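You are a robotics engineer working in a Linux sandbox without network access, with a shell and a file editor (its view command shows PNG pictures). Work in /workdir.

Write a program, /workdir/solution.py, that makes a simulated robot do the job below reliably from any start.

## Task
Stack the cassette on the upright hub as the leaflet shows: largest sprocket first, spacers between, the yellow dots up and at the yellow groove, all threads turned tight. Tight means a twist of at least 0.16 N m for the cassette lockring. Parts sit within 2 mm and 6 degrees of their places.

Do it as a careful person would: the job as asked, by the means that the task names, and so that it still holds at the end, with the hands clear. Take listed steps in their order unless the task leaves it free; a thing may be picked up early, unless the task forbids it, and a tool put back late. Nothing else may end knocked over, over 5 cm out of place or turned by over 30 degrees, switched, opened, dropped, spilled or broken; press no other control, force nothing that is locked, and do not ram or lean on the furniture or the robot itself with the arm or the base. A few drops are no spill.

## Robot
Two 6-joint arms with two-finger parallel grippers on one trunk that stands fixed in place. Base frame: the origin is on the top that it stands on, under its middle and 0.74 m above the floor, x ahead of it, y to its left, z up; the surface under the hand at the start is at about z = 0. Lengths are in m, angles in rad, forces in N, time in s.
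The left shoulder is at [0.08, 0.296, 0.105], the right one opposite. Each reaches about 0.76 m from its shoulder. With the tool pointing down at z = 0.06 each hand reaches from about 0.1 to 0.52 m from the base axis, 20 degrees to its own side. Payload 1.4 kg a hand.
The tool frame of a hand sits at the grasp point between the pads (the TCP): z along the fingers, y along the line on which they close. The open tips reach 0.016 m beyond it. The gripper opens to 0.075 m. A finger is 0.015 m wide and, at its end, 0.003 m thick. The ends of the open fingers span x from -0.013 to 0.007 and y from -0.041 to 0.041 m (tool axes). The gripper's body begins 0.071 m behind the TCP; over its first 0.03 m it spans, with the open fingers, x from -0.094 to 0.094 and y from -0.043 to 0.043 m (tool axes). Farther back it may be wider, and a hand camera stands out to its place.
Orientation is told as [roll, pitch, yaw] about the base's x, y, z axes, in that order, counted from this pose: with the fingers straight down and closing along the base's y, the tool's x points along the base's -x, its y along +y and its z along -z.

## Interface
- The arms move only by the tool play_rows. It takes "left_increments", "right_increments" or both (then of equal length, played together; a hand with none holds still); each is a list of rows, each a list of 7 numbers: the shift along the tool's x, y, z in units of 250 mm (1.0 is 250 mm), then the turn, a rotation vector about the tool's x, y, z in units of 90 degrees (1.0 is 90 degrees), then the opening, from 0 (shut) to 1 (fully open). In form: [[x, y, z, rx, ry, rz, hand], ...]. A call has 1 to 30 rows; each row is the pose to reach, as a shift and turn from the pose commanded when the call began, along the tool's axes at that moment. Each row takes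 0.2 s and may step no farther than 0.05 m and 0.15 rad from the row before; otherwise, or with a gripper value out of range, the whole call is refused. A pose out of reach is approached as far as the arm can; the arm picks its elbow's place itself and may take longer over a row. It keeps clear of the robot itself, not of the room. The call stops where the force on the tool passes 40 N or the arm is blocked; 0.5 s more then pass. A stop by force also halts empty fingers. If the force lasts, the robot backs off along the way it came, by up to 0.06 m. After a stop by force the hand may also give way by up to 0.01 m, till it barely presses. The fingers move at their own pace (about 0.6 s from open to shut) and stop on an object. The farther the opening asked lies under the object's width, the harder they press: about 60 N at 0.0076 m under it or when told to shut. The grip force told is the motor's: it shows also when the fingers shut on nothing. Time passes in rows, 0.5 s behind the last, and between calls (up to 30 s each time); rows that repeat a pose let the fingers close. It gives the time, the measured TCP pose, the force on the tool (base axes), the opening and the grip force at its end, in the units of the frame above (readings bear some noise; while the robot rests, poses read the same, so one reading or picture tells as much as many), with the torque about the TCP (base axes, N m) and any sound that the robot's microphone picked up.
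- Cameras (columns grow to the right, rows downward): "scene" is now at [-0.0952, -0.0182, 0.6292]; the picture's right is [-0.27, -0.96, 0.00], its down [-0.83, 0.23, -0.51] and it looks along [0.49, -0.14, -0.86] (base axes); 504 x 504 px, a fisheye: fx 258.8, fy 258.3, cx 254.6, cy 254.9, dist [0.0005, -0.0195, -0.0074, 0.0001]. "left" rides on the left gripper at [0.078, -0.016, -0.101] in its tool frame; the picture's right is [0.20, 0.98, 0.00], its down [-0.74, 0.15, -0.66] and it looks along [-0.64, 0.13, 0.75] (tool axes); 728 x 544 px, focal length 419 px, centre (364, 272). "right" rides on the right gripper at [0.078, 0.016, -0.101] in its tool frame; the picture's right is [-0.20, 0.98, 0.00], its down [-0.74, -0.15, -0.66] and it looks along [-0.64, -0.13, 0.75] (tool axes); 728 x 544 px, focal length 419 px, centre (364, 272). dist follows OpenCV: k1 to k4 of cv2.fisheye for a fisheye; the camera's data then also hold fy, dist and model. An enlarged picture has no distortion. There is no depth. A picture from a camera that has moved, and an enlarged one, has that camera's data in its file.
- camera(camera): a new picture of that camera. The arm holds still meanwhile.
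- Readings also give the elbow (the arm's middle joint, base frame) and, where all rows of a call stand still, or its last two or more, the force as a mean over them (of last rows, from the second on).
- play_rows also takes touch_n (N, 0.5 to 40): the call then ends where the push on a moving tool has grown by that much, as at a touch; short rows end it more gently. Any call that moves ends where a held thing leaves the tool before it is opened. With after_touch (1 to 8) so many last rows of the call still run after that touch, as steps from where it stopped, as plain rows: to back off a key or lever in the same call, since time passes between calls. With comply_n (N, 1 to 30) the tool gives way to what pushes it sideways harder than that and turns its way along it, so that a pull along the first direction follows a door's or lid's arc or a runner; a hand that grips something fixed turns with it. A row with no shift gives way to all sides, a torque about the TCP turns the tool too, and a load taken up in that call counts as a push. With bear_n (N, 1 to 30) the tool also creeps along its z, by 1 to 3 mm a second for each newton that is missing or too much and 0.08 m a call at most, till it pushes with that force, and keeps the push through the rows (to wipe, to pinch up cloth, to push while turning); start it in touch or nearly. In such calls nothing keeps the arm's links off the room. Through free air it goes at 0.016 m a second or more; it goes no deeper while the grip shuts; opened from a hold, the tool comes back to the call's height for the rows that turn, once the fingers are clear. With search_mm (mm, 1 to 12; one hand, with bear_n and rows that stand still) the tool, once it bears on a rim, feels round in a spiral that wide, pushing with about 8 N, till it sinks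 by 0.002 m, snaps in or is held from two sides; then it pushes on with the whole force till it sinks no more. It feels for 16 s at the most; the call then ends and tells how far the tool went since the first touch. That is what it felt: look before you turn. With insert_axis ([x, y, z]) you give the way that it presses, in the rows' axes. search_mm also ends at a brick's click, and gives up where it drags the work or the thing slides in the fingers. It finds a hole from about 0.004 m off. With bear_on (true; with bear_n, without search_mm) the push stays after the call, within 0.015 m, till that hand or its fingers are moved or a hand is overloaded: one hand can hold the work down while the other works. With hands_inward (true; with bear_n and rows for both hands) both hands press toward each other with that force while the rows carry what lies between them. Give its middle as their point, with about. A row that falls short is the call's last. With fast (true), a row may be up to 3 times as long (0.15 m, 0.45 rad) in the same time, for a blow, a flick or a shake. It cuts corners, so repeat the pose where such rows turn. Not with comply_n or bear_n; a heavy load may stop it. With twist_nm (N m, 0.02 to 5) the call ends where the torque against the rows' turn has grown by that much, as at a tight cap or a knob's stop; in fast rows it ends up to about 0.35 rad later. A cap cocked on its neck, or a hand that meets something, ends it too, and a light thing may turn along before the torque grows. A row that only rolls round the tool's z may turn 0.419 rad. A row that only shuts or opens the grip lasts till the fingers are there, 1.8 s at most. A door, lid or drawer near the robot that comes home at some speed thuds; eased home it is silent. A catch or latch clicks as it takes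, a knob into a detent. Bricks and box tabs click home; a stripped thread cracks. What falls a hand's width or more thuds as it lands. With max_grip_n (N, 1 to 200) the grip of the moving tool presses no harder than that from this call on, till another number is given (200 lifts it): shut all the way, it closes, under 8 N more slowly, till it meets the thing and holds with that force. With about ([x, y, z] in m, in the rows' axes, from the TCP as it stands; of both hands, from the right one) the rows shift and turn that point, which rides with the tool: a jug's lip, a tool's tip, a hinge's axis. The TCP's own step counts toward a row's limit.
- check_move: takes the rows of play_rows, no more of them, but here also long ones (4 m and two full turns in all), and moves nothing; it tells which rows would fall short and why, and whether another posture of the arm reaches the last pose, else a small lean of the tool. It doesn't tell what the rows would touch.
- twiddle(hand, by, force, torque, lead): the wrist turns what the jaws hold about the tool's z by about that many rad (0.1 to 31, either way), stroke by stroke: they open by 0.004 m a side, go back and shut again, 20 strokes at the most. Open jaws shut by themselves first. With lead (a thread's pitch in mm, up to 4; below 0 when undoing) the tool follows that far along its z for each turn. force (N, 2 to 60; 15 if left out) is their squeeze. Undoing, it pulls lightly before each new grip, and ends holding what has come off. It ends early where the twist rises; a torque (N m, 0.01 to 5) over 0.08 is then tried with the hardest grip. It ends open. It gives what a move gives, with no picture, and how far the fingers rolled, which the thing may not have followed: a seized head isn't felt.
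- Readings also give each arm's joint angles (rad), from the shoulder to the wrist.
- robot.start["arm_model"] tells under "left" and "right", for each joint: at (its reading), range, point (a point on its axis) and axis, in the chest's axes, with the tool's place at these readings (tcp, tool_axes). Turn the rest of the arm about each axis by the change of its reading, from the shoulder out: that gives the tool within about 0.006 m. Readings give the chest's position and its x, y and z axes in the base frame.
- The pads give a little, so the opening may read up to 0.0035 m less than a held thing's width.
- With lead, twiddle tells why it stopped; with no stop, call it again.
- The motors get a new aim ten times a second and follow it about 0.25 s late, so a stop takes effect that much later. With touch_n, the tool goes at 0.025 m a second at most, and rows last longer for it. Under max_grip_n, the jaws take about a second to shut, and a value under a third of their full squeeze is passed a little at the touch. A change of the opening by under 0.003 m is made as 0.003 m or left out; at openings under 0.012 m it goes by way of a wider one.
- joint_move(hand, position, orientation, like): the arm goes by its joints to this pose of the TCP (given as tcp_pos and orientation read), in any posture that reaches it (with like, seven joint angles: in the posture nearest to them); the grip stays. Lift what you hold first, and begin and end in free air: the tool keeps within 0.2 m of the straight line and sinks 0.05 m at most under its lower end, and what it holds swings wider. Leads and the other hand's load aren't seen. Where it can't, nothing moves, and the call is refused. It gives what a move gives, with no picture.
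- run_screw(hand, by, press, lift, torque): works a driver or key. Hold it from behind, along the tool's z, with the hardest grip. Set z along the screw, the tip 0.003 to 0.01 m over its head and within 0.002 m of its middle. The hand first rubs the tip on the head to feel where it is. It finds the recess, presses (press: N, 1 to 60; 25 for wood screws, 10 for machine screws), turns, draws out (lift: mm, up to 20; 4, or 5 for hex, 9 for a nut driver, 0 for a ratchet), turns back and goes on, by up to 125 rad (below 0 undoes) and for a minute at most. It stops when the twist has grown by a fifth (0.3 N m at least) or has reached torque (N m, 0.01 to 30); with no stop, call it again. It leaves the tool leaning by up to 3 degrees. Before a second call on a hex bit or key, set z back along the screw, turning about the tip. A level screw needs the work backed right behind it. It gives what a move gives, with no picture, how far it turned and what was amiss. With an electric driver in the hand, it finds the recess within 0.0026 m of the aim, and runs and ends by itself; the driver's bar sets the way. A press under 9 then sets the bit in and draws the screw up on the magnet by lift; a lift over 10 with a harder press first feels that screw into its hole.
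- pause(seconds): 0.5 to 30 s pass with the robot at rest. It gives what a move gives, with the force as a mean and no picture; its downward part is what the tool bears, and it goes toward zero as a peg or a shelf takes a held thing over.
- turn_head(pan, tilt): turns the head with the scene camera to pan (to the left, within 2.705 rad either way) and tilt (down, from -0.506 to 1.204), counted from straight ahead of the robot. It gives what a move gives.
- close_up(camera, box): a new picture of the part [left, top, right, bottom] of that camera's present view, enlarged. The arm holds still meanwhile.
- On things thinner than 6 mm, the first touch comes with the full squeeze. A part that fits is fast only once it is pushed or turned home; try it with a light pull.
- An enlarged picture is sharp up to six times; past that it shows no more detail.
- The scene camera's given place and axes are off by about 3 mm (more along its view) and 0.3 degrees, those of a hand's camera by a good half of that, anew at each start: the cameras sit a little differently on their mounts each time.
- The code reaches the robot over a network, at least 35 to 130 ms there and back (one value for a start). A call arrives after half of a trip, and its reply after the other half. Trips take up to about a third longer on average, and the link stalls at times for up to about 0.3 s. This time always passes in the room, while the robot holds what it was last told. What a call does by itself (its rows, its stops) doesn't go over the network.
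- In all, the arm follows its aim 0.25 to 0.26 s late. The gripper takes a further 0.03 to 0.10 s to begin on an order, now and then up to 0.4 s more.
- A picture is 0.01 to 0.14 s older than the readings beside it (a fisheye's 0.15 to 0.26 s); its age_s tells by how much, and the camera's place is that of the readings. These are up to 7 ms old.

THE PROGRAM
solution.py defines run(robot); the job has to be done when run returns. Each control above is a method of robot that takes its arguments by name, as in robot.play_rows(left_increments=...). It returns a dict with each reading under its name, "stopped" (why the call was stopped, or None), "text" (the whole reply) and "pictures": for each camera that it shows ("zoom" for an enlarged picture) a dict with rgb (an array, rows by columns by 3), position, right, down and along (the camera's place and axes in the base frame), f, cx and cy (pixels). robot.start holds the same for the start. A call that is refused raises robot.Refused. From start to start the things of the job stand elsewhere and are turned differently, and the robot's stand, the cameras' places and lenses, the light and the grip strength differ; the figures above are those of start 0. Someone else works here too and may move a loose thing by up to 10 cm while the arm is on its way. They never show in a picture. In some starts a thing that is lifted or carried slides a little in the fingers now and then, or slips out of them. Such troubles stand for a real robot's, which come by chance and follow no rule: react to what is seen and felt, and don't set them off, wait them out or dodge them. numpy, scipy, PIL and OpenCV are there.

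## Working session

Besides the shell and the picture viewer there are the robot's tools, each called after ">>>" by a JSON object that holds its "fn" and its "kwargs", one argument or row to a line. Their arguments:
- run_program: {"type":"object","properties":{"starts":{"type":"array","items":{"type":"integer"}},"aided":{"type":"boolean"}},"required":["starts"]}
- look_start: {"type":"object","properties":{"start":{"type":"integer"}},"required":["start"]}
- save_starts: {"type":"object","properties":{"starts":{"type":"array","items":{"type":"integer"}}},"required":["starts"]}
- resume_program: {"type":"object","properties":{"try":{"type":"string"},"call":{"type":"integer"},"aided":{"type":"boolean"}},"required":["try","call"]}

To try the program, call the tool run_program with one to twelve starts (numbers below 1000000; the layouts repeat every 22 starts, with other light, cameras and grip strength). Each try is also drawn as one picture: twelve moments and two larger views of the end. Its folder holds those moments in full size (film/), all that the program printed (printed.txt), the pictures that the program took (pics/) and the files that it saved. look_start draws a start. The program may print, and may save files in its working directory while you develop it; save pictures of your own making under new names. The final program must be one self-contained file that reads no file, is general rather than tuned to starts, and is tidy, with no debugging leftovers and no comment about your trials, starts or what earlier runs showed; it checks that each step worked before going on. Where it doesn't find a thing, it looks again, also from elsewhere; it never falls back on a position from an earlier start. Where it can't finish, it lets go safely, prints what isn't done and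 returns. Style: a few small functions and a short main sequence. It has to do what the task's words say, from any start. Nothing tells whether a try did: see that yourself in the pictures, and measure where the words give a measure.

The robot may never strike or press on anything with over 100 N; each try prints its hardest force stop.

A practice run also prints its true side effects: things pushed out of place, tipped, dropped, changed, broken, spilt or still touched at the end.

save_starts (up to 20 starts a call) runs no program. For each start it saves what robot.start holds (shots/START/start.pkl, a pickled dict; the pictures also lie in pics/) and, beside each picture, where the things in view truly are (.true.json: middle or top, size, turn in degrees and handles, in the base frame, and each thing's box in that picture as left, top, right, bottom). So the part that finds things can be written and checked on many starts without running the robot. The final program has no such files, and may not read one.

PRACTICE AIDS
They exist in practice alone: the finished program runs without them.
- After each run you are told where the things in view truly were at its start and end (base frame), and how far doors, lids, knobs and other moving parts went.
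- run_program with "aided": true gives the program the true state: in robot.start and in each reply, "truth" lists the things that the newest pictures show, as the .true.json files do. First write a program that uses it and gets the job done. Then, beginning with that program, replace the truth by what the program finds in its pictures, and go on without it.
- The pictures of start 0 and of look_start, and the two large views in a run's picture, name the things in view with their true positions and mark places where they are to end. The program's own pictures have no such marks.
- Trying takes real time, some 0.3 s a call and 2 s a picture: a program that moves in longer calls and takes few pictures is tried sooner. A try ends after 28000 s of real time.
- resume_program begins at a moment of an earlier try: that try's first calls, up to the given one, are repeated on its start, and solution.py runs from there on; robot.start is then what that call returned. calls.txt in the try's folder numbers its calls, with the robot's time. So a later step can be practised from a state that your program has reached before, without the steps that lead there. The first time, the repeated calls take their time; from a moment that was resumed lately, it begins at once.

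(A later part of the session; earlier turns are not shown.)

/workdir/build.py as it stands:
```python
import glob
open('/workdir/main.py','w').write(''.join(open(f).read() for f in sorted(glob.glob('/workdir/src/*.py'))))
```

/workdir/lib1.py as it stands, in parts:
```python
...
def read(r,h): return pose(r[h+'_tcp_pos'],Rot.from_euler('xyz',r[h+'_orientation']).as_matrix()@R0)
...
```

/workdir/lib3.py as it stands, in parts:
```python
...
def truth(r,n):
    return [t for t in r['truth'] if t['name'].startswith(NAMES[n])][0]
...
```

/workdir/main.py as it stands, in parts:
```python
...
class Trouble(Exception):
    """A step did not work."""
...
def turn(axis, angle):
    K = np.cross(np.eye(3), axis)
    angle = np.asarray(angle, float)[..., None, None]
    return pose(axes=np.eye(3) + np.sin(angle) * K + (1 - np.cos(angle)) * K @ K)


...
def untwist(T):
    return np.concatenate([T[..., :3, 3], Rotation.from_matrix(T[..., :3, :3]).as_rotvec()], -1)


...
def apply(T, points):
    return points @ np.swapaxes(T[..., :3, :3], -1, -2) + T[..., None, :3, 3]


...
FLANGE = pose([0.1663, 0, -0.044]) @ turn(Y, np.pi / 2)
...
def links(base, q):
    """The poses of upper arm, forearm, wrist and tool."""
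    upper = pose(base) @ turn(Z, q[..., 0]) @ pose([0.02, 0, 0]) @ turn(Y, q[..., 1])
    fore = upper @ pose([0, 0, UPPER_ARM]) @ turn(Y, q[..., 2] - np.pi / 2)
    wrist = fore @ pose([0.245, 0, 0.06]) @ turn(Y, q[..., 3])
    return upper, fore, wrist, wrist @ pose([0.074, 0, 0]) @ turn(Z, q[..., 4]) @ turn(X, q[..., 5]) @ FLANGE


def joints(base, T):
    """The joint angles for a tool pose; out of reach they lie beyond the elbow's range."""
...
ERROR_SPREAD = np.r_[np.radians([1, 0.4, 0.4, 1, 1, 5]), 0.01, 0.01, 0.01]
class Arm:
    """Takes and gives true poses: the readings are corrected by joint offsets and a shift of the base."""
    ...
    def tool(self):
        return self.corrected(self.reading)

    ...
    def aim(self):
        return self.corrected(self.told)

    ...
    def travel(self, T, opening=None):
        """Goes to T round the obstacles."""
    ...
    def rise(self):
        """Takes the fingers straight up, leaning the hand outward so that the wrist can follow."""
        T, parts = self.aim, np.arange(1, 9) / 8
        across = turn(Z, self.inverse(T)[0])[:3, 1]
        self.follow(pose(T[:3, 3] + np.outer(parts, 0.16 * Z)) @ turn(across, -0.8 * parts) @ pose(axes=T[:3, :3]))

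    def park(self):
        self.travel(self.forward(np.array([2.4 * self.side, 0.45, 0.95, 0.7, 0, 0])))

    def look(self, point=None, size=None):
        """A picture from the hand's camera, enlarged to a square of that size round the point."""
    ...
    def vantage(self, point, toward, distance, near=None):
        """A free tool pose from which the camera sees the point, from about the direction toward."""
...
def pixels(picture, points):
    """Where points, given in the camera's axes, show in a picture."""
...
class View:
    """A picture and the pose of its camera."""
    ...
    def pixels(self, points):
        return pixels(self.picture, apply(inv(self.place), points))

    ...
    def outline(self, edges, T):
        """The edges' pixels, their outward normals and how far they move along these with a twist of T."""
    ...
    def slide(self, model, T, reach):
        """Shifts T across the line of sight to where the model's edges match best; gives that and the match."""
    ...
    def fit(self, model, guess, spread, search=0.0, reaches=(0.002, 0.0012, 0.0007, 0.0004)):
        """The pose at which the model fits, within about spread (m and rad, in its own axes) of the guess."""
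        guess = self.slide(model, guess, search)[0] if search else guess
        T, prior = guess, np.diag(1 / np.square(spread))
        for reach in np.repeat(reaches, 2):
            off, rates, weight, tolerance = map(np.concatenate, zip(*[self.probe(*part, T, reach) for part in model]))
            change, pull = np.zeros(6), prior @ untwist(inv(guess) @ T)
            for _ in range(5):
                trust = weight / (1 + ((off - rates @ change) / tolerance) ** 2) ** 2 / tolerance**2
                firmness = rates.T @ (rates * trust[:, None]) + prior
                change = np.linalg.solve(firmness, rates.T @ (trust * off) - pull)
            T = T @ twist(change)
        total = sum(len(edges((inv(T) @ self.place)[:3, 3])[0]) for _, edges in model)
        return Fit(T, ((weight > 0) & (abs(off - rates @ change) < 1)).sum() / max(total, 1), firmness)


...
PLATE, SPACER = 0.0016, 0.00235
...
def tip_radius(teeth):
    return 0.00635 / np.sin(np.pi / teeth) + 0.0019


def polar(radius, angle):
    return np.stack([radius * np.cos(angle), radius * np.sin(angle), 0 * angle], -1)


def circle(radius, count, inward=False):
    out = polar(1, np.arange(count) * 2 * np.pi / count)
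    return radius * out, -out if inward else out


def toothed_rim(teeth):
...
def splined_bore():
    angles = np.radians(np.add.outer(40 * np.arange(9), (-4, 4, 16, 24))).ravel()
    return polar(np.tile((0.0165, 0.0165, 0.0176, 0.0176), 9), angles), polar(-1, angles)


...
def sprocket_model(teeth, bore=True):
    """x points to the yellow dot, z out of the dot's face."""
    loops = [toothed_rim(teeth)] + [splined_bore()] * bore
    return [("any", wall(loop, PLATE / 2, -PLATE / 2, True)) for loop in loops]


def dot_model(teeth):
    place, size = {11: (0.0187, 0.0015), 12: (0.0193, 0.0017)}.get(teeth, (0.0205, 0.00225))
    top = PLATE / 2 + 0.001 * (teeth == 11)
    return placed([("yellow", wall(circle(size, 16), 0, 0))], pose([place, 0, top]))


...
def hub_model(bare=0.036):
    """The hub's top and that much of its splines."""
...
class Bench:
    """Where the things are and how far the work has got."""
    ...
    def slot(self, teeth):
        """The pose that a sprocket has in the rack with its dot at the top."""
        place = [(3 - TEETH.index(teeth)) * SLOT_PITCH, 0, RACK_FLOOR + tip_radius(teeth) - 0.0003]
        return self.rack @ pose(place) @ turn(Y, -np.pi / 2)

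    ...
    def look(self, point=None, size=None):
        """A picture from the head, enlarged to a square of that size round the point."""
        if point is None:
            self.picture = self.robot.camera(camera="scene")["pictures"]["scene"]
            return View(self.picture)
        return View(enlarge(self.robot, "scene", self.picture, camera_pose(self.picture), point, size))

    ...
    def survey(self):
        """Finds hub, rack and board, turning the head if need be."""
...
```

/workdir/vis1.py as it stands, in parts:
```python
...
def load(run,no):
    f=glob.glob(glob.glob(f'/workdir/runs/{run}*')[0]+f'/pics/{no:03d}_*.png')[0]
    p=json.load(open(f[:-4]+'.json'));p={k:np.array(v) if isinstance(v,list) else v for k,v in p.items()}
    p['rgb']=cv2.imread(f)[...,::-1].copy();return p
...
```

```bash
cd /workdir && ls runs/024_start9 && head -20 runs/024_start9/calls.txt | cut -c1-200 && cat lib4.py | head -60 && cat fake.py && cat tmp/s2.py && cat sheet.py
```

```text
calls.txt
film
film.png
out.pkl
pics
printed.txt
solution.py
1 0.1 s camera
2 0.2 s camera
3 2.5 s play_rows
4 4.7 s play_rows
5 10.3 s play_rows
6 16.4 s play_rows
7 17.7 s turn_head
8 18.8 s pause
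9 18.9 s camera
10 19.0 s close_up
11 19.1 s close_up
12 20.8 s turn_head
13 21.9 s pause
14 22.0 s camera
15 22.1 s close_up
16 22.2 s close_up
from see import *
LOG=[]
def note(*a): print(*a,file=open('log.txt','a'))
def keep(name,obj): LOG.append((name,obj));pickle.dump(LOG,open('out.pkl','wb'))
def state(a,msg=''): note(msg,'t',round(a.r['time'],1),'P',(a.P[:3,3]*1000).round(1),'lag',diff(a.aim,a.P),'F',a.F,'M',a.r[a.h+'_ft_torque'],'w',a.width,a.r[a.h+'_gripper_force'],a.r['stopped'] or '',[l for l in a.r['text'].split('\n') if 'sound' in l])
def remount(a):
    p=a.look();T,i=locate([View(p)],fingermodel(a.width),a.P,[.002,.002,.002,.0001,.0001,.003],search=0.004)
    d=inv(a.P)@T;note('mount',untwist(d)*1000,i['inl']);a.fing=pose(d[:3,3])
    a.fix0=a.fix
    def fix(p):
        p=a.fix0(p);p['position']=p['position']-a.P[:3,:3]@d[:3,3];return p
    a.fix=fix
def edgegrip(heading,lean,h):
    """tool pose in the frame of a level part"""
    d=-(h/np.tan(max(lean,0.3))-h*np.tan(lean))/2
    d=max(d,-0.004)
    c=np.array([0.006,0,0.015])+h*np.array([-np.sin(lean),0,-np.cos(lean)])+d*np.array([np.cos(lean),0,-np.sin(lean)])
    return pose(R=rz(heading)@ry(-lean)@R0)@pose(-c)
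LEVEL=[.005,.005,.005,.02,.02,.0001]
HUBS=[.005,.005,.005,.02,.02,.02]
def snap(a,T,size,items,name=''):
    p=a.look(T[:3,3],size);v=View(p);dbg={};out=[]
    for model,T0,sigma,search in items:
        T1,i=locate([v],model,T0,sigma,search,dbg=dbg);out.append(T1);note(name,'fit',(T1[:3,3]*1000).round(2),diff(T0,T1),i['inl'],i['rms'],i['sd'])
    keep(name,(p,a.P,a.width,out))
    if dbg: cv2.imwrite(f'd{len(LOG):02d}_{name}.png',list(dbg.values())[0])
    return out
def flat(T,yaw=None): return pose(T[:3,3],rz(np.arctan2(T[1,0],T[0,0]) if yaw is None else yaw))
import sys; sys.path.insert(0,'/workdir')
from main import *
import pickle,time
np.set_printoptions(precision=3,suppress=True,linewidth=200)
class Fake:
    def __init__(s,n):
        s.start=pickle.load(open(f'/workdir/shots/{n}/start.pkl','rb'));s.r=dict(s.start);s.rows=0
    def camera(s,camera):
        p=s.start['pictures'].get(camera)
        return dict(s.r,pictures={camera:p})
    def play_rows(s,**kw):
        for h in ('left','right'):
            if h+'_increments' in kw:
                rows=np.array(kw[h+'_increments']);s.rows+=len(rows)
                T0=pose(s.r[h+'_tcp_pos'],Rotation.from_euler('xyz',s.r[h+'_orientation']).as_matrix())@DOWN
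                Ts=np.concatenate([T0[None],T0@twist(rows[:,:6]*ROW_UNITS)]);st=untwist(inv(Ts[:-1])@Ts[1:])
                assert norm(st[:,:3],axis=1).max()<0.05 and norm(st[:,3:],axis=1).max()<0.15
                T=Ts[-1]@DOWN;s.r=dict(s.r);s.r[h+'_tcp_pos']=T[:3,3];s.r[h+'_orientation']=Rotation.from_matrix(T[:3,:3]).as_euler('xyz');s.r[h+'_gripper_width']=rows[-1,6]*0.075;s.r['stopped']=None
        return s.r
import sys; sys.path.insert(0,'/workdir')
from fake import *
import glob
L=pickle.load(open('tmp/layouts.pkl','rb'))
def truths(s):
    l=L[s%22];a=np.radians(l['byaw']+90);B=pose([*l['s14'][:2],0])@turn(Z,a)@pose([0.071,-0.132,0])
    d=l['s36']-l['s16'];Rk=pose([*(l['s36']+l['s16'])[:2]/2,0])@turn(Z,np.arctan2(d[1],d[0]));return B,Rk,l['hub']
if __name__=='__main__':
  cases=[(s,pickle.load(open(f'runs/024_start{s}/out.pkl','rb'))[0][0]) for s in (9,10,16)]+[(s,pickle.load(open(f'shots/{s}/start.pkl','rb'))['pictures']['scene']) for s in range(24)]
  for s,p in cases:
    v=View(p);t=time.time();w=colours(v,0.012)['wood'];B0,R0,h=truths(s)
    B,sb=find_plank(w,BOARD_HALF);Rk,sr=find_plank(w,RACK_HALF,0.06)
    f=lambda A,B:(untwist(inv(A)@B)[[0,1,5]]*[1e3,1e3,57]).round(1)
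    ys=yellow_spots(v);d=norm(ys[:,:2]-h[:2],axis=1)
    print(s,'board',f(B0,B),round(sb,2),'rack',f(R0,Rk),round(sr,2),'hub',d.argmin(),round(d.min()*1000),round(time.time()-t,2))
import cv2,glob,sys,numpy as np,os
def sheet(files,out='tmp/a.png',cols=3,w=600):
    ims=[]
    for f in files:
        im=cv2.imread(f) if isinstance(f,str) else f
        h=int(w*544/728);s=min(w/im.shape[1],h/im.shape[0])
        im2=cv2.resize(im,None,fx=s,fy=s,interpolation=cv2.INTER_AREA)
        c=np.zeros((h,w,3),np.uint8);c[:min(h,im2.shape[0]),:min(w,im2.shape[1])]=im2[:h,:w]
        if isinstance(f,str): cv2.putText(c,os.path.basename(f)[:-4],(5,18),0,0.6,(0,255,255),2)
        ims.append(c)
    while len(ims)%cols: ims.append(np.zeros_like(ims[0]))
    cv2.imwrite(out,np.vstack([np.hstack(ims[i:i+cols]) for i in range(0,len(ims),cols)]))
if __name__=='__main__':
    run=sorted(glob.glob(f'runs/{sys.argv[1]}*'))[-1];cols=int(sys.argv[2]);w=int(sys.argv[3])
    fs=[]
    for a in sys.argv[4:]: fs+=sorted(glob.glob(f'{run}/pics/{int(a):03d}_*.png')) if a.isdigit() else sorted(glob.glob(f'{run}/{a}'))
    sheet(fs,cols=cols,w=w)
```

```bash
cd /workdir && python3 - <<'EOF'
import re
p='src/c_see.py';s=open(p).read()
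s=s.replace('''        """The pose at which the model fits, within about spread (m and rad, in its own axes) of the guess."""
        guess = self.slide(model, guess, search)[0] if search else guess
''','''        """The pose at which the model fits, within about spread (m and rad, in its own axes) of the guess.

        With search there may be several guesses, and each may be that far off."""
        if search:
            guess = max((self.slide(model, T, search) for T in guess.reshape(-1, 4, 4)), key=lambda match: match[1])[0]
''')
open(p,'w').write(s)
EOF
cat > src/h_rack.py <<'EOF'


# ---------------------------------------------------------------- calibrating an arm

def direction(azimuth, elevation):
    return polar(np.cos(elevation), np.array(azimuth)) + np.sin(elevation) * Z


def fitted_error(arm, hub, sightings):
    def misses(error):
        tools = [links(arm.base + error[6:], q + error[:6])[-1] for q, _, _ in sightings]
        return np.concatenate([weight @ untwist(inv(tool @ seen) @ hub) for tool, (_, seen, weight) in zip(tools, sightings)]
                              + [error / ERROR_SPREAD])
    return optimize.least_squares(misses, arm.error, x_scale=ERROR_SPREAD, loss="soft_l1").x


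def calibrate(bench, arm):
    """Finds the arm's errors from three looks at the hub, so that it has the hub where the head sees it."""
    middle, sightings = bench.hub[:3, 3] - 0.01 * Z, []
    home = np.arctan2(*(arm.base - middle)[1::-1])
    for azimuth, elevation in ((0, 0.9), (0.9, 0.6), (-0.9, 0.6), (0, 0.5), (0.5, 1.0), (-0.5, 1.0)):
        arm.travel(arm.vantage(middle, direction(home + azimuth, elevation), 0.17))
        wrist = arm.tool @ inv(FLANGE)
        guesses = wrist @ turn(X, np.linspace(-0.2, 0.2, 9) * (0.3 if sightings else 1)) @ inv(wrist) @ bench.hub
        fit = arm.look(middle, 0.09 if sightings else 0.14).fit(hub_model(), guesses, [0.01] * 3 + [0.05] * 3, 0.025)
        if fit.share > 0.5:
            doubt = inv(fit.firmness) + np.diag(np.square([0.0005] * 3 + [0.012] * 3))
            sightings.append((joints(arm.base, arm.reading), inv(arm.tool) @ fit.place, inv(np.linalg.cholesky(doubt))))
            arm.error = fitted_error(arm, bench.hub, sightings)
        if len(sightings) == 3:
            return
    raise Trouble(f"the {arm.hand} camera does not find the hub")


# ---------------------------------------------------------------- the sprockets in the rack

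def spot_racked(bench, arm, teeth, near):
    """The pose of a sprocket in its slot, seen from close to the tool pose near."""
    guess = bench.slot(teeth) @ bench.racked[teeth]
    arm.travel(arm.vantage(guess[:3, 3], bench.rack[:3, :3] @ (-0.5, 0, 1), 0.1 + 1.2 * tip_radius(teeth), near))
    view = arm.look(guess[:3, 3], 2 * tip_radius(teeth) + 0.04)
    model = sprocket_model(teeth) + dot_model(teeth) * 6
    guesses = guess @ turn(Z, np.arange(-4, 5) * 2 * np.pi / teeth / 4)
    return view.fit(model, guesses, [0.01, 0.01, 0.01, 0.06, 0.06, 0.06], 0.018)
EOF
cat > dev.py <<'EOF'
"""dev harness: logging, overlays, checkpoints"""
import sys; sys.path.insert(0,'/workdir')
import main,pickle,time,os,glob,inspect
from main import *
np.set_printoptions(precision=2,suppress=True,linewidth=220)
class S: n=0;t=0;pic=0;truth={};keep=True;t0=time.time()
def note(*a): print(f'[{S.n} {S.t:.0f}s {time.time()-S.t0:.0f}r]',*a,file=open('log.txt','a'))
def mm(T): 
    v=untwist(T);return f'{(v[:3]*1000).round(1)} {np.degrees(v[3:]).round(1)}'
class Rec:
    def __init__(s,robot): s.r=robot;s.start=robot.start;s.Refused=robot.Refused;s.see(robot.start)
    def see(s,r):
        for t in r.get('truth',[]) or []: S.truth[t.get('name')]=t
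    def __getattr__(s,name):
        f=getattr(s.r,name)
        def g(**k):
            r=f(**k);S.n+=1;S.t=r.get('time',S.t);s.see(r)
            snd=[l for l in r['text'].split('\n') if 'sound' in l or 'heard' in l]
            if r.get('stopped') or snd: note('  !!',name,r.get('stopped'),snd)
            return r
        return g
    def __reduce__(s): return (type(None),())
_fit=View.fit
def overlay(view,model,Ts):
    im=cv2.cvtColor(view.picture['rgb'],cv2.COLOR_RGB2BGR).copy()
    for T,c in zip(Ts,((255,128,0),(0,0,255))):
        for name,e in model:
            for u,v in view.outline(e,T)[0]: cv2.circle(im,(int(round(u*8)),int(round(v*8))),6,c,-1,cv2.LINE_AA,3)
    return im
def fit(self,model,guess,spread,*a,**k):
    f=_fit(self,model,guess,spread,*a,**k);g=guess.reshape(-1,4,4);g=g[len(g)//2]
    who=inspect.stack()[1].function;S.pic+=1
    note(f'f{S.pic:03d}',who,'share',round(f.share,2),'off',mm(inv(g)@f.place),'at',(f.place[:3,3]*1000).round(1))
    cv2.imwrite(f'f{S.pic:03d}_{who}.jpg',overlay(self,model,[g,f.place]),[1,90])
    if S.keep: pickle.dump((dict(self.picture,rgb=cv2.imencode('.png',self.picture['rgb'])[1]),self.place,guess,f.place),open(f'f{S.pic:03d}.pkl','wb'))
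    return f
View.fit=fit
def state(a,msg=''):
    note(msg,a.hand,'P',(a.tool[:3,3]*1000).round(1),'lag',((a.tool[:3,3]-a.aim[:3,3])*1000).round(1),'F',a.reply[a.hand+'_wrist_force'],'w',round(a.width*1000,1),a.reply[a.hand+'_gripper_force'])
def checkpoint(name,bench,arms):
    pickle.dump((S.n,S.pic,bench,arms),open(f'ck_{name}.pkl','wb'));note('CHECKPOINT',name,'call',S.n)
def restore(robot,run,name):
    path=glob.glob(f'/workdir/runs/{run}*/ck_{name}.pkl')[0]
    S.n,S.pic,bench,arms=pickle.load(open(path,'rb'));bench.robot=robot
    for a in arms: a.robot=robot
    return bench,arms
EOF
python3 - <<'EOF'
p='/workdir/dev.py';s=open(p).read()
s=s.replace("def __reduce__(s): return (type(None),())","def __reduce__(s): return (int,())")
s=s.replace("""    def __getattr__(s,name):
""","""    def __getattr__(s,name):
        if name.startswith('__'): raise AttributeError(name)
""")
open(p,'w').write(s)
EOF
cat > solution.py <<'EOF'
import sys; sys.path.insert(0,'/workdir')
from dev import *
def run(robot):
    robot=Rec(robot)
    bench=Bench(robot)
    arms=[Arm(robot,h,bench.obstacles) for h in ('left','right')];arms[0].other,arms[1].other=arms[::-1]
    for a in arms: a.rise()
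    for a in arms: a.park()
    bench.survey();note('hub',bench.hub[:3,3]*1000,'rack',mm(bench.rack),'board',mm(bench.board))
    for a in arms:
        calibrate(bench,a);note('error',np.degrees(a.error[:6]),a.error[6:]*1000)
        for t in (36,21):
            try: f=spot_racked(bench,a,t,None);note(t,mm(inv(bench.slot(t))@f.place))
            except Trouble as e: note(e)
        a.park()
    checkpoint('cal',bench,arms)
    note([(k,v.get('middle')) for k,v in S.truth.items() if 'ocket' in str(k)])
EOF
python3 build.py && python3 -c "import dev" && cat shots/0/pics/000_scene.true.json | head -c 900
```

```text
{"time_s": 0.0, "things": [{"name": "thirty six tooth sprocket", "centre": [0.486, 0.287, 0.086], "size": [0.149, 0.149, 0.002], "yaw": 95.0, "tilt": 89, "foot_top_z": [0.012, 0.161], "box": [89, 199, 134, 230]}, {"name": "thirty two tooth sprocket", "centre": [0.448, 0.283, 0.078], "size": [0.133, 0.133, 0.002], "yaw": 95.0, "tilt": 89, "foot_top_z": [0.012, 0.145], "box": [92, 206, 135, 238]}, {"name": "sprocket spacer", "centre": [0.42, -0.158, 0.027], "size": [0.041, 0.04, 0.002], "yaw": -95.0, "tilt": 0, "foot_top_z": [0.026, 0.028]}, {"name": "twenty eight tooth sprocket", "centre": [0.41, 0.28, 0.07], "size": [0.117, 0.117, 0.002], "yaw": 95.0, "tilt": 89, "foot_top_z": [0.012, 0.129], "box": [96, 221, 133, 247]}, {"name": "sprocket spacer", "centre": [0.414, -0.229, 0.027], "size": [0.041, 0.04, 0.002], "yaw": -95.0, "tilt": 0, "foot_top_z": [0.026, 0.028]}, {"name": "twenty four
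```

>>> {"fn": "run_program", "kwargs": {
  "starts": [0,16]
}}

```text
start 0: the program ran to its end; ended at 102 s after 38 calls; force stops 0; side effects: none; picture: runs/025_start0/film.png
truly, at the start (base frame, m): thirty six tooth sprocket middle [0.486, 0.287, 0.086], turned 95.0 degrees; thirty two tooth sprocket middle [0.448, 0.283, 0.078], turned 95.0 degrees; sprocket spacer middle [0.42, -0.158, 0.027], turned -95.0 degrees; twenty eight tooth sprocket middle [0.41, 0.28, 0.07], turned 95.0 degrees; sprocket spacer middle [0.414, -0.229, 0.027], turned -95.0 degrees; twenty four tooth sprocket middle [0.372, 0.277, 0.062], turned 95.0 degrees; sprocket spacer middle [0.408, -0.301, 0.027], turned -95.0 degrees; twenty one tooth sprocket middle [0.333, 0.274, 0.056], turned 95.0 degrees; sprocket spacer middle [0.402, -0.373, 0.027], turned -95.0 degrees; eighteen tooth sprocket middle [0.295, 0.27, 0.05], turned 95.0 degrees; sixteen tooth sprocket middle [0.257, 0.267, 0.046], turned 95.0 degrees; fourteen tooth sprocket middle [0.273, -0.086, 0.025], turned -95.0 degrees; sprocket spacer middle [0.341, -0.26, 0.027], turned -95.0 degrees; twelve tooth sprocket middle [0.266, -0.175, 0.025], turned -95.0 degrees; sprocket spacer middle [0.335, -0.331, 0.027], turned -95.0 degrees; eleven tooth sprocket middle [0.259, -0.26, 0.026], turned -95.0 degrees
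truly, at the end (base frame, m): thirty six tooth sprocket middle [0.486, 0.287, 0.086], turned 95.0 degrees; thirty two tooth sprocket middle [0.448, 0.283, 0.078], turned 95.0 degrees; twenty eight tooth sprocket middle [0.41, 0.28, 0.07], turned 95.0 degrees; twenty four tooth sprocket middle [0.372, 0.277, 0.062], turned 95.0 degrees; twenty one tooth sprocket middle [0.333, 0.274, 0.056], turned 95.0 degrees; eighteen tooth sprocket middle [0.295, 0.27, 0.05], turned 95.0 degrees; sixteen tooth sprocket middle [0.257, 0.267, 0.046], turned 95.0 degrees; fourteen tooth sprocket middle [0.273, -0.086, 0.025], turned -95.0 degrees; twelve tooth sprocket middle [0.266, -0.175, 0.025], turned -95.0 degrees; eleven tooth sprocket middle [0.259, -0.26, 0.026], turned -95.0 degrees; cassette lockring middle [0.252, -0.345, 0.025], turned -95.0 degrees

start 16: the program crashed; ended at 31 s after 18 calls; force stops 0; side effects: none; picture: runs/025_start16/film.png
truly, at the start (base frame, m): thirty six tooth sprocket middle [0.382, -0.173, 0.086], turned 102.0 degrees; thirty two tooth sprocket middle [0.345, -0.181, 0.078], turned 102.0 degrees; twenty eight tooth sprocket middle [0.307, -0.189, 0.07], turned 102.0 degrees; twenty four tooth sprocket middle [0.27, -0.197, 0.062], turned 102.0 degrees; twenty one tooth sprocket middle [0.232, -0.206, 0.056], turned 102.0 degrees; eighteen tooth sprocket middle [0.195, -0.214, 0.05], turned 102.0 degrees; sixteen tooth sprocket middle [0.158, -0.222, 0.046], turned 102.0 degrees; fourteen tooth sprocket middle [0.129, -0.539, 0.025], turned -115.0 degrees; twelve tooth sprocket middle [0.091, -0.621, 0.025], turned -115.0 degrees; cassette lockring middle [0.02, -0.775, 0.025], turned -115.0 degrees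; pedal leaflet middle [0.549, 0.275, 0.133], turned -90.0 degrees; sprocket board middle [0.269, -0.197, 0.014], turned -78.0 degrees; red pedal body middle [0.375, 0.525, 0.06], turned -90.0 degrees; amber reflector middle [0.3, 0.077, 0.039], turned -90.0 degrees; left pedal board middle [0.28, 0.525, 0.021], turned -90.0 degrees; red pedal body middle [0.375, 0.025, 0.06], turned -90.0 degrees
truly, at the end (base frame, m): thirty six tooth sprocket middle [0.382, -0.173, 0.086], turned 102.0 degrees; sprocket spacer middle [0.272, -0.592, 0.027], turned -115.0 degrees; thirty two tooth sprocket middle [0.345, -0.181, 0.078], turned 102.0 degrees; sprocket spacer middle [0.241, -0.657, 0.027], turned -115.0 degrees; twenty eight tooth sprocket middle [0.307, -0.189, 0.07], turned 102.0 degrees; sprocket spacer middle [0.211, -0.722, 0.027], turned -115.0 degrees; twenty four tooth sprocket middle [0.27, -0.197, 0.062], turned 102.0 degrees; sprocket spacer middle [0.181, -0.788, 0.027], turned -115.0 degrees; twenty one tooth sprocket middle [0.232, -0.206, 0.056], turned 102.0 degrees; sprocket spacer middle [0.151, -0.853, 0.027], turned -115.0 degrees; eighteen tooth sprocket middle [0.195, -0.214, 0.05], turned 102.0 degrees; sprocket spacer middle [0.193, -0.595, 0.027], turned -115.0 degrees; sixteen tooth sprocket middle [0.158, -0.222, 0.046], turned 102.0 degrees; sprocket spacer middle [0.163, -0.66, 0.027], turned -115.0 degrees; fourteen tooth sprocket middle [0.129, -0.539, 0.025], turned -115.0 degrees; sprocket spacer middle [0.133, -0.726, 0.027], turned -115.0 degrees
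Traceback (most recent call last):
  File "solution.py", line 9, in run
    bench.survey();note('hub',bench.hub[:3,3]*1000,'rack',mm(bench.rack),'board',mm(bench.board))
    ~~~~~~~~~~~~^^
  File "/workdir/main.py", line 751, in survey
    raise Trouble("hub, rack and board were not all found")
main.Trouble: hub, rack and board were not all found
```

```bash
cd /workdir && cat runs/025_start0/log.txt; cat runs/025_start16/log.txt; python3 sheet.py 025_start0 4 480 'f*.jpg'
```

```text
[1 0s 1r] f001 __init__ share 0.91 off [ 1.8 -0.8 -0.9] [-0.  0. -0.] at [385.9 219.8 129.4]
[2 0s 2r] f002 __init__ share 0.96 off [ 0.5 -0.7  0.2] [-0.  0.  0.] at [ 396.9 -297.7  120.8]
[12 24s 20r] f003 find_hub share 0.92 off [-0.1  1.2 -0. ] [ 0.  -0.   0.3] at [304.1  58.8 162. ]
[12 24s 20r] f004 find_hub share 0.89 off [-0.   0.1 -0. ] [ 0. -0.  0.] at [304.1  58.7 162. ]
[12 24s 21r] hub [304.14  58.72 161.98] rack [360. 264.   0.] [0. 0. 4.] board [ 328. -228.    0.] [ 0.  0. -5.]
[15 36s 29r] f005 calibrate share 0.84 off [-3.5 -2.8  2.5] [ 1.2  2.7 -3.9] at [307.6  61.5 164.4]
[17 40s 33r] f006 calibrate share 0.91 off [-1.9 -1.5  0.2] [-0.5 -0.3 -0.5] at [306.   60.2 162.1]
[19 45s 38r] f007 calibrate share 0.74 off [ 1.1  1.5 -0.5] [ 0.6 -0.5  4.3] at [303.1  57.2 161.5]
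[19 45s 38r] error [ 0.19  0.06 -0.07 -0.22  0.39 -4.34] [-9.57 -3.51 -2.01]
[21 49s 42r] f008 spot_racked share 0.44 off [-3.2 12.  -5.4] [-0.3 -0.3 -5.5] at [479.2 284.4  83.2]
[21 49s 42r] 36 [-3.2 12.  -5.4] [-0.3 -0.3 -5.5]
[23 52s 46r] f009 spot_racked share 0.76 off [-4.   6.8 -1.7] [ 0.3  1.9 -0.5] at [323.  268.3  52.2]
[23 52s 46r] 21 [-4.   6.8 -1.7] [ 0.3  1.9 -0.5]
[28 74s 60r] f010 calibrate share 0.9 off [-6.7 -6.  -3.5] [-0.4  4.   4.7] at [310.8  64.7 158.4]
[30 77s 63r] f011 calibrate share 0.8 off [-1.1 -0.7  3.1] [-0.7  0.3 -6. ] at [305.2  59.4 165.1]
[32 82s 67r] f012 calibrate share 0.89 off [-1.8  1.3  1.5] [-0.4  0.2  1. ] at [306.   57.4 163.5]
[32 82s 67r] error [ 0.37  0.23 -0.25 -0.24 -0.26  6.88] [ -8.68 -11.84  -0.82]
[34 86s 70r] f013 spot_racked share 0.42 off [ 1.7  8.2 -6.9] [ 0.9 -0.5  6.1] at [481.  280.7  88.2]
[34 86s 70r] 36 [ 1.7  8.2 -6.9] [ 0.9 -0.5  6.1]
[36 89s 73r] f014 spot_racked share 0.72 off [ 4.5  6.7 -6. ] [ 1.3  0.1 -0.7] at [327.3 268.4  60.7]
[36 89s 73r] 21 [ 4.5  6.7 -6. ] [ 1.3  0.1 -0.7]
[38 102s 79r] CHECKPOINT cal call 38
[38 102s 79r] []
[1 0s 1r] f001 __init__ share 0.99 off [ 2.6 -2.5 -2.7] [ 0.  -0.  -0.2] at [396.2 297.  126. ]
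[2 0s 2r] f002 __init__ share 0.86 off [-2.6 -0.9  2.2] [ 0.   0.  -0.1] at [ 309.2 -298.4  123.5]
[12 24s 18r] f003 find_hub share 1.0 off [ 3.1 -5.8 -2.4] [0. 0. 1.] at [ 264.9 -442.2  159.6]
[12 24s 19r] f004 find_hub share 1.0 off [ 1.9 -2.2  0. ] [0. 0. 0.] at [ 263.  -440.1  162. ]
```

View /workdir/tmp/a.png

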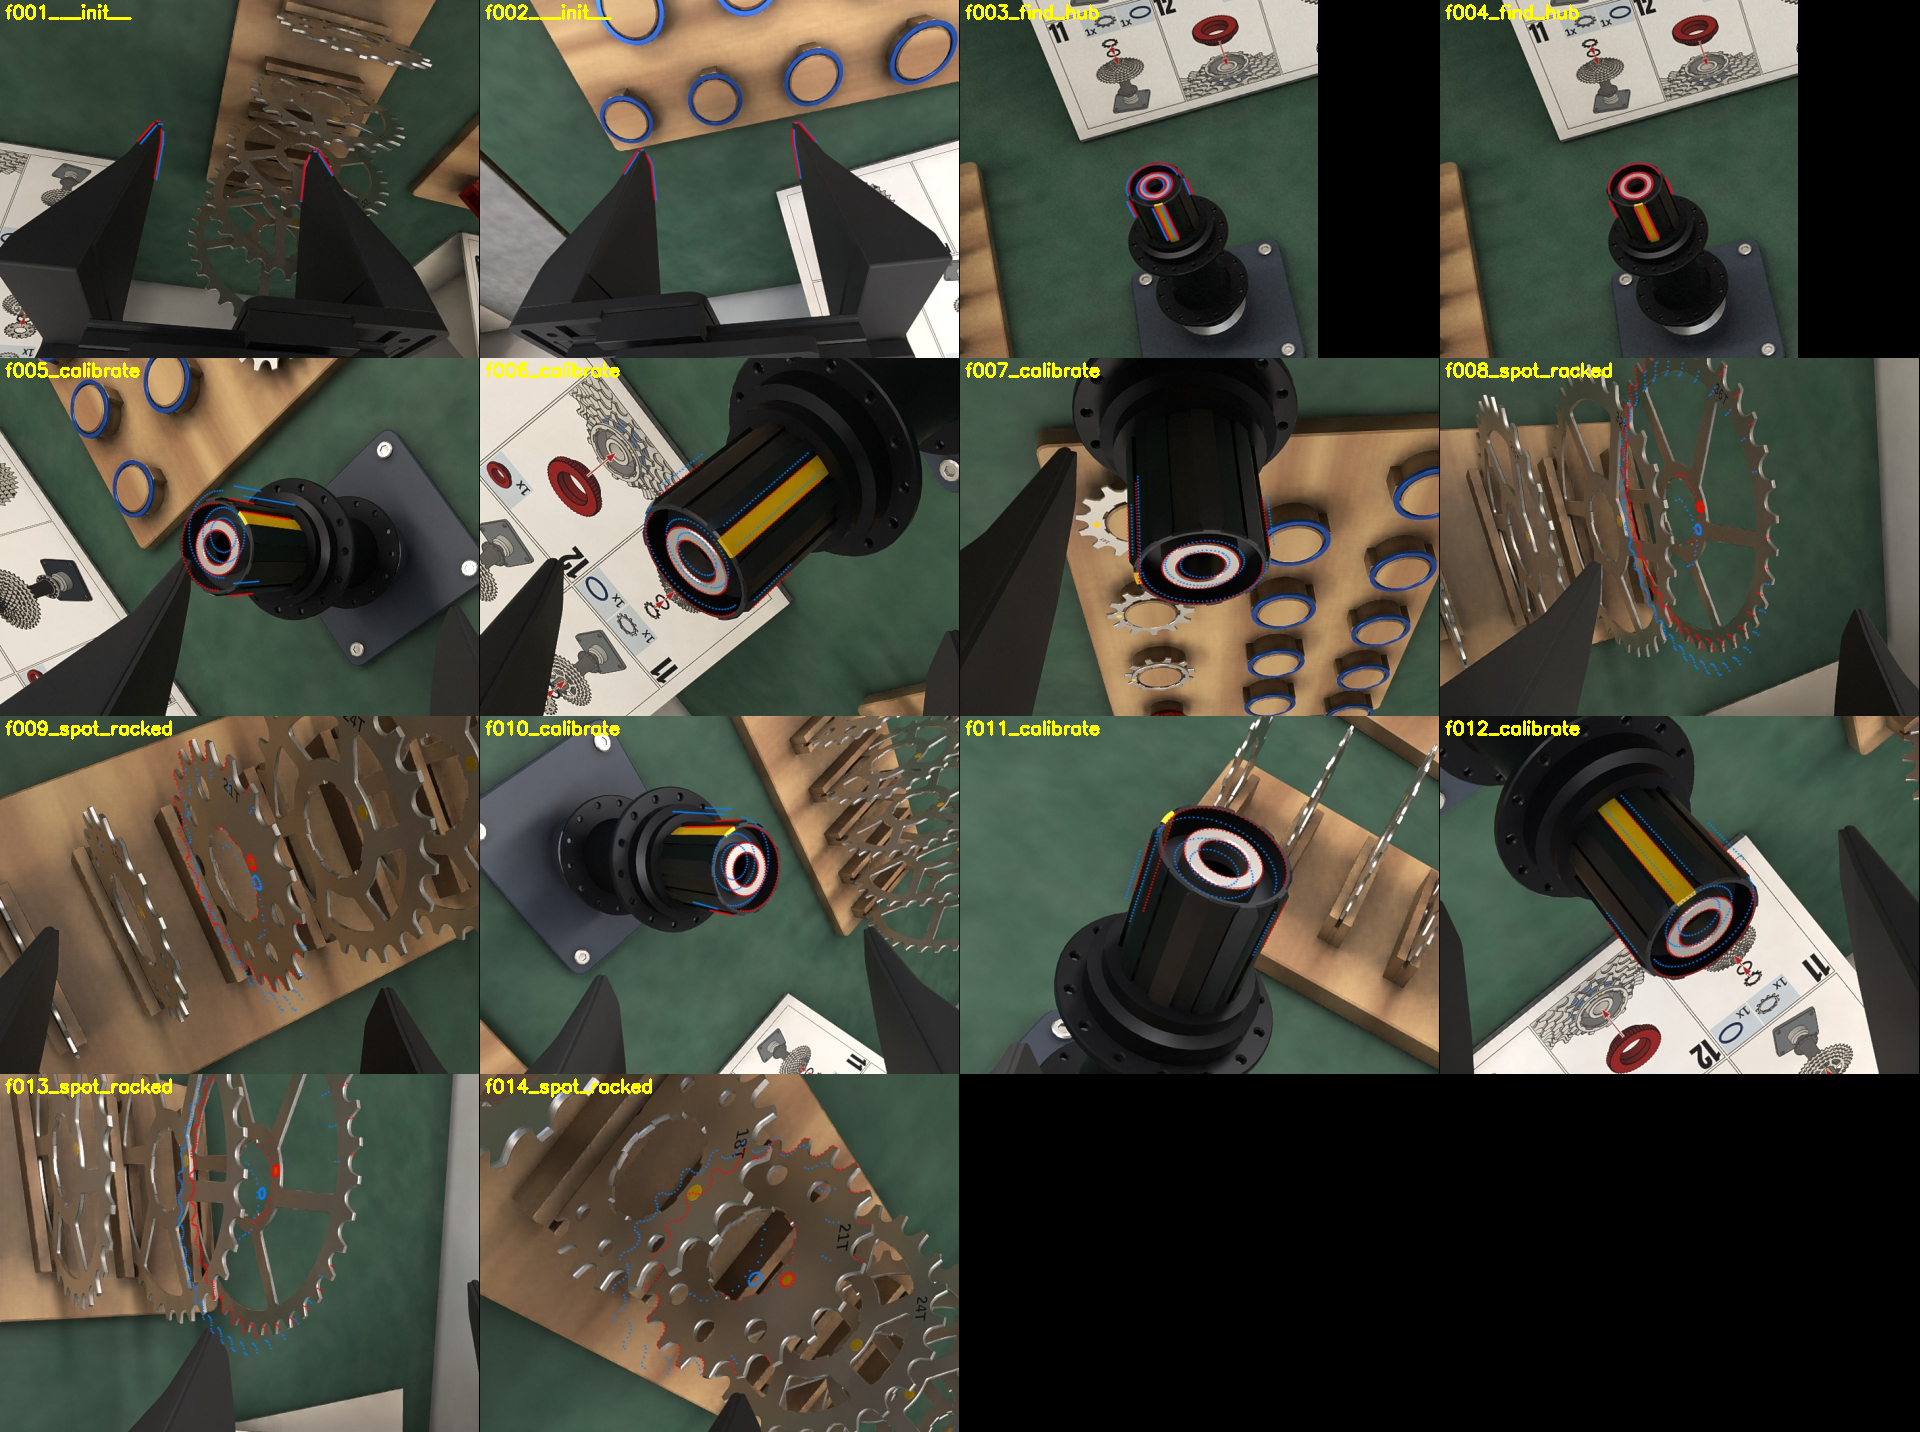

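```bash
cd /workdir && cat > tmp/ld.py <<'EOF'
import sys; sys.path.insert(0,'/workdir')
import pickle,glob,cv2,numpy as np
from main import *
import dev
View.fit=dev._fit
from dev import overlay,mm
def ld(run,n):
    p,place,guess,fit=pickle.load(open(glob.glob(f'/workdir/runs/{run}*/f{n:03d}.pkl')[0],'rb'))
    p['rgb']=cv2.imdecode(p['rgb'],1);return View(p,place),guess,fit
def rect(v,T,half=0.08,n=700,z=0):
    s=np.linspace(-half,half,n);g=np.stack(np.meshgrid(-s,-s,z,indexing='ij'),-1)[:,:,0]
    px=v.pixels(apply(T,g)).astype(np.float32)
    return cv2.remap(v.picture['rgb'][...,::-1].copy(),px[...,0],px[...,1],cv2.INTER_CUBIC)
EOF
python3 - <<'EOF'
import sys; sys.path.insert(0,'/workdir/tmp')
from ld import *
ims=[]
for n,t in ((8,36),(13,36),(14,21)):
    v,g,f=ld('025_start0',n);h=tip_radius(t)+.005
    im=rect(v,f,h,640,PLATE/2)
    for p in np.r_[toothed_rim(t)[0],splined_bore()[0],[[.0205,0,0]]]: cv2.circle(im,(int(320-p[1]/h*320),int(320-p[0]/h*320)),1,(0,0,255),-1)
    ims.append(im)
cv2.imwrite('tmp/a.png',np.hstack(ims))
EOF
```

```text
(no output)
```

View /workdir/tmp/a.png

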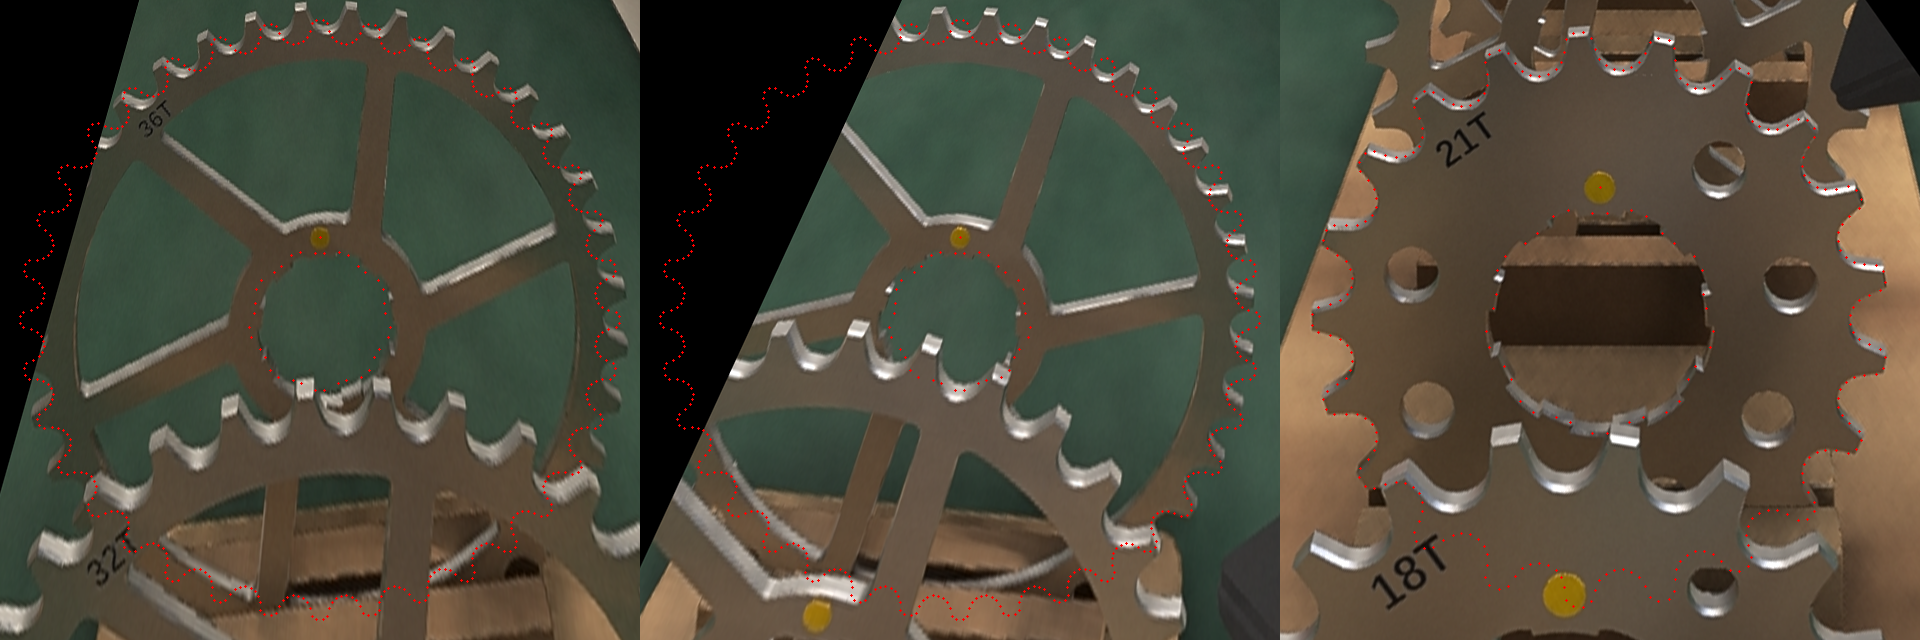

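```bash
cd /workdir && ls runs/025_start16/pics && cat runs/025_start16/pics/001_*.json | head -c 600; python3 sheet.py 025_start16 3 640 'pics/*scene.png'
```

```text
000_left.json
000_left.png
000_right.json
000_right.png
000_scene.json
000_scene.png
001_left.json
001_left.png
002_right.json
002_right.png
013_scene.json
013_scene.png
014_zoom.json
014_zoom.png
017_scene.json
017_scene.png
020_scene.json
020_scene.png
{"position": [0.3229, 0.2821, 0.2253], "right": [-0.2059, 0.9786, 0.011], "down": [0.7477, 0.1501, 0.6469], "along": [0.6314, 0.1414, -0.7624], "f": 418.6, "cx": 364.0, "cy": 272.0, "age_s": 0.031}
```

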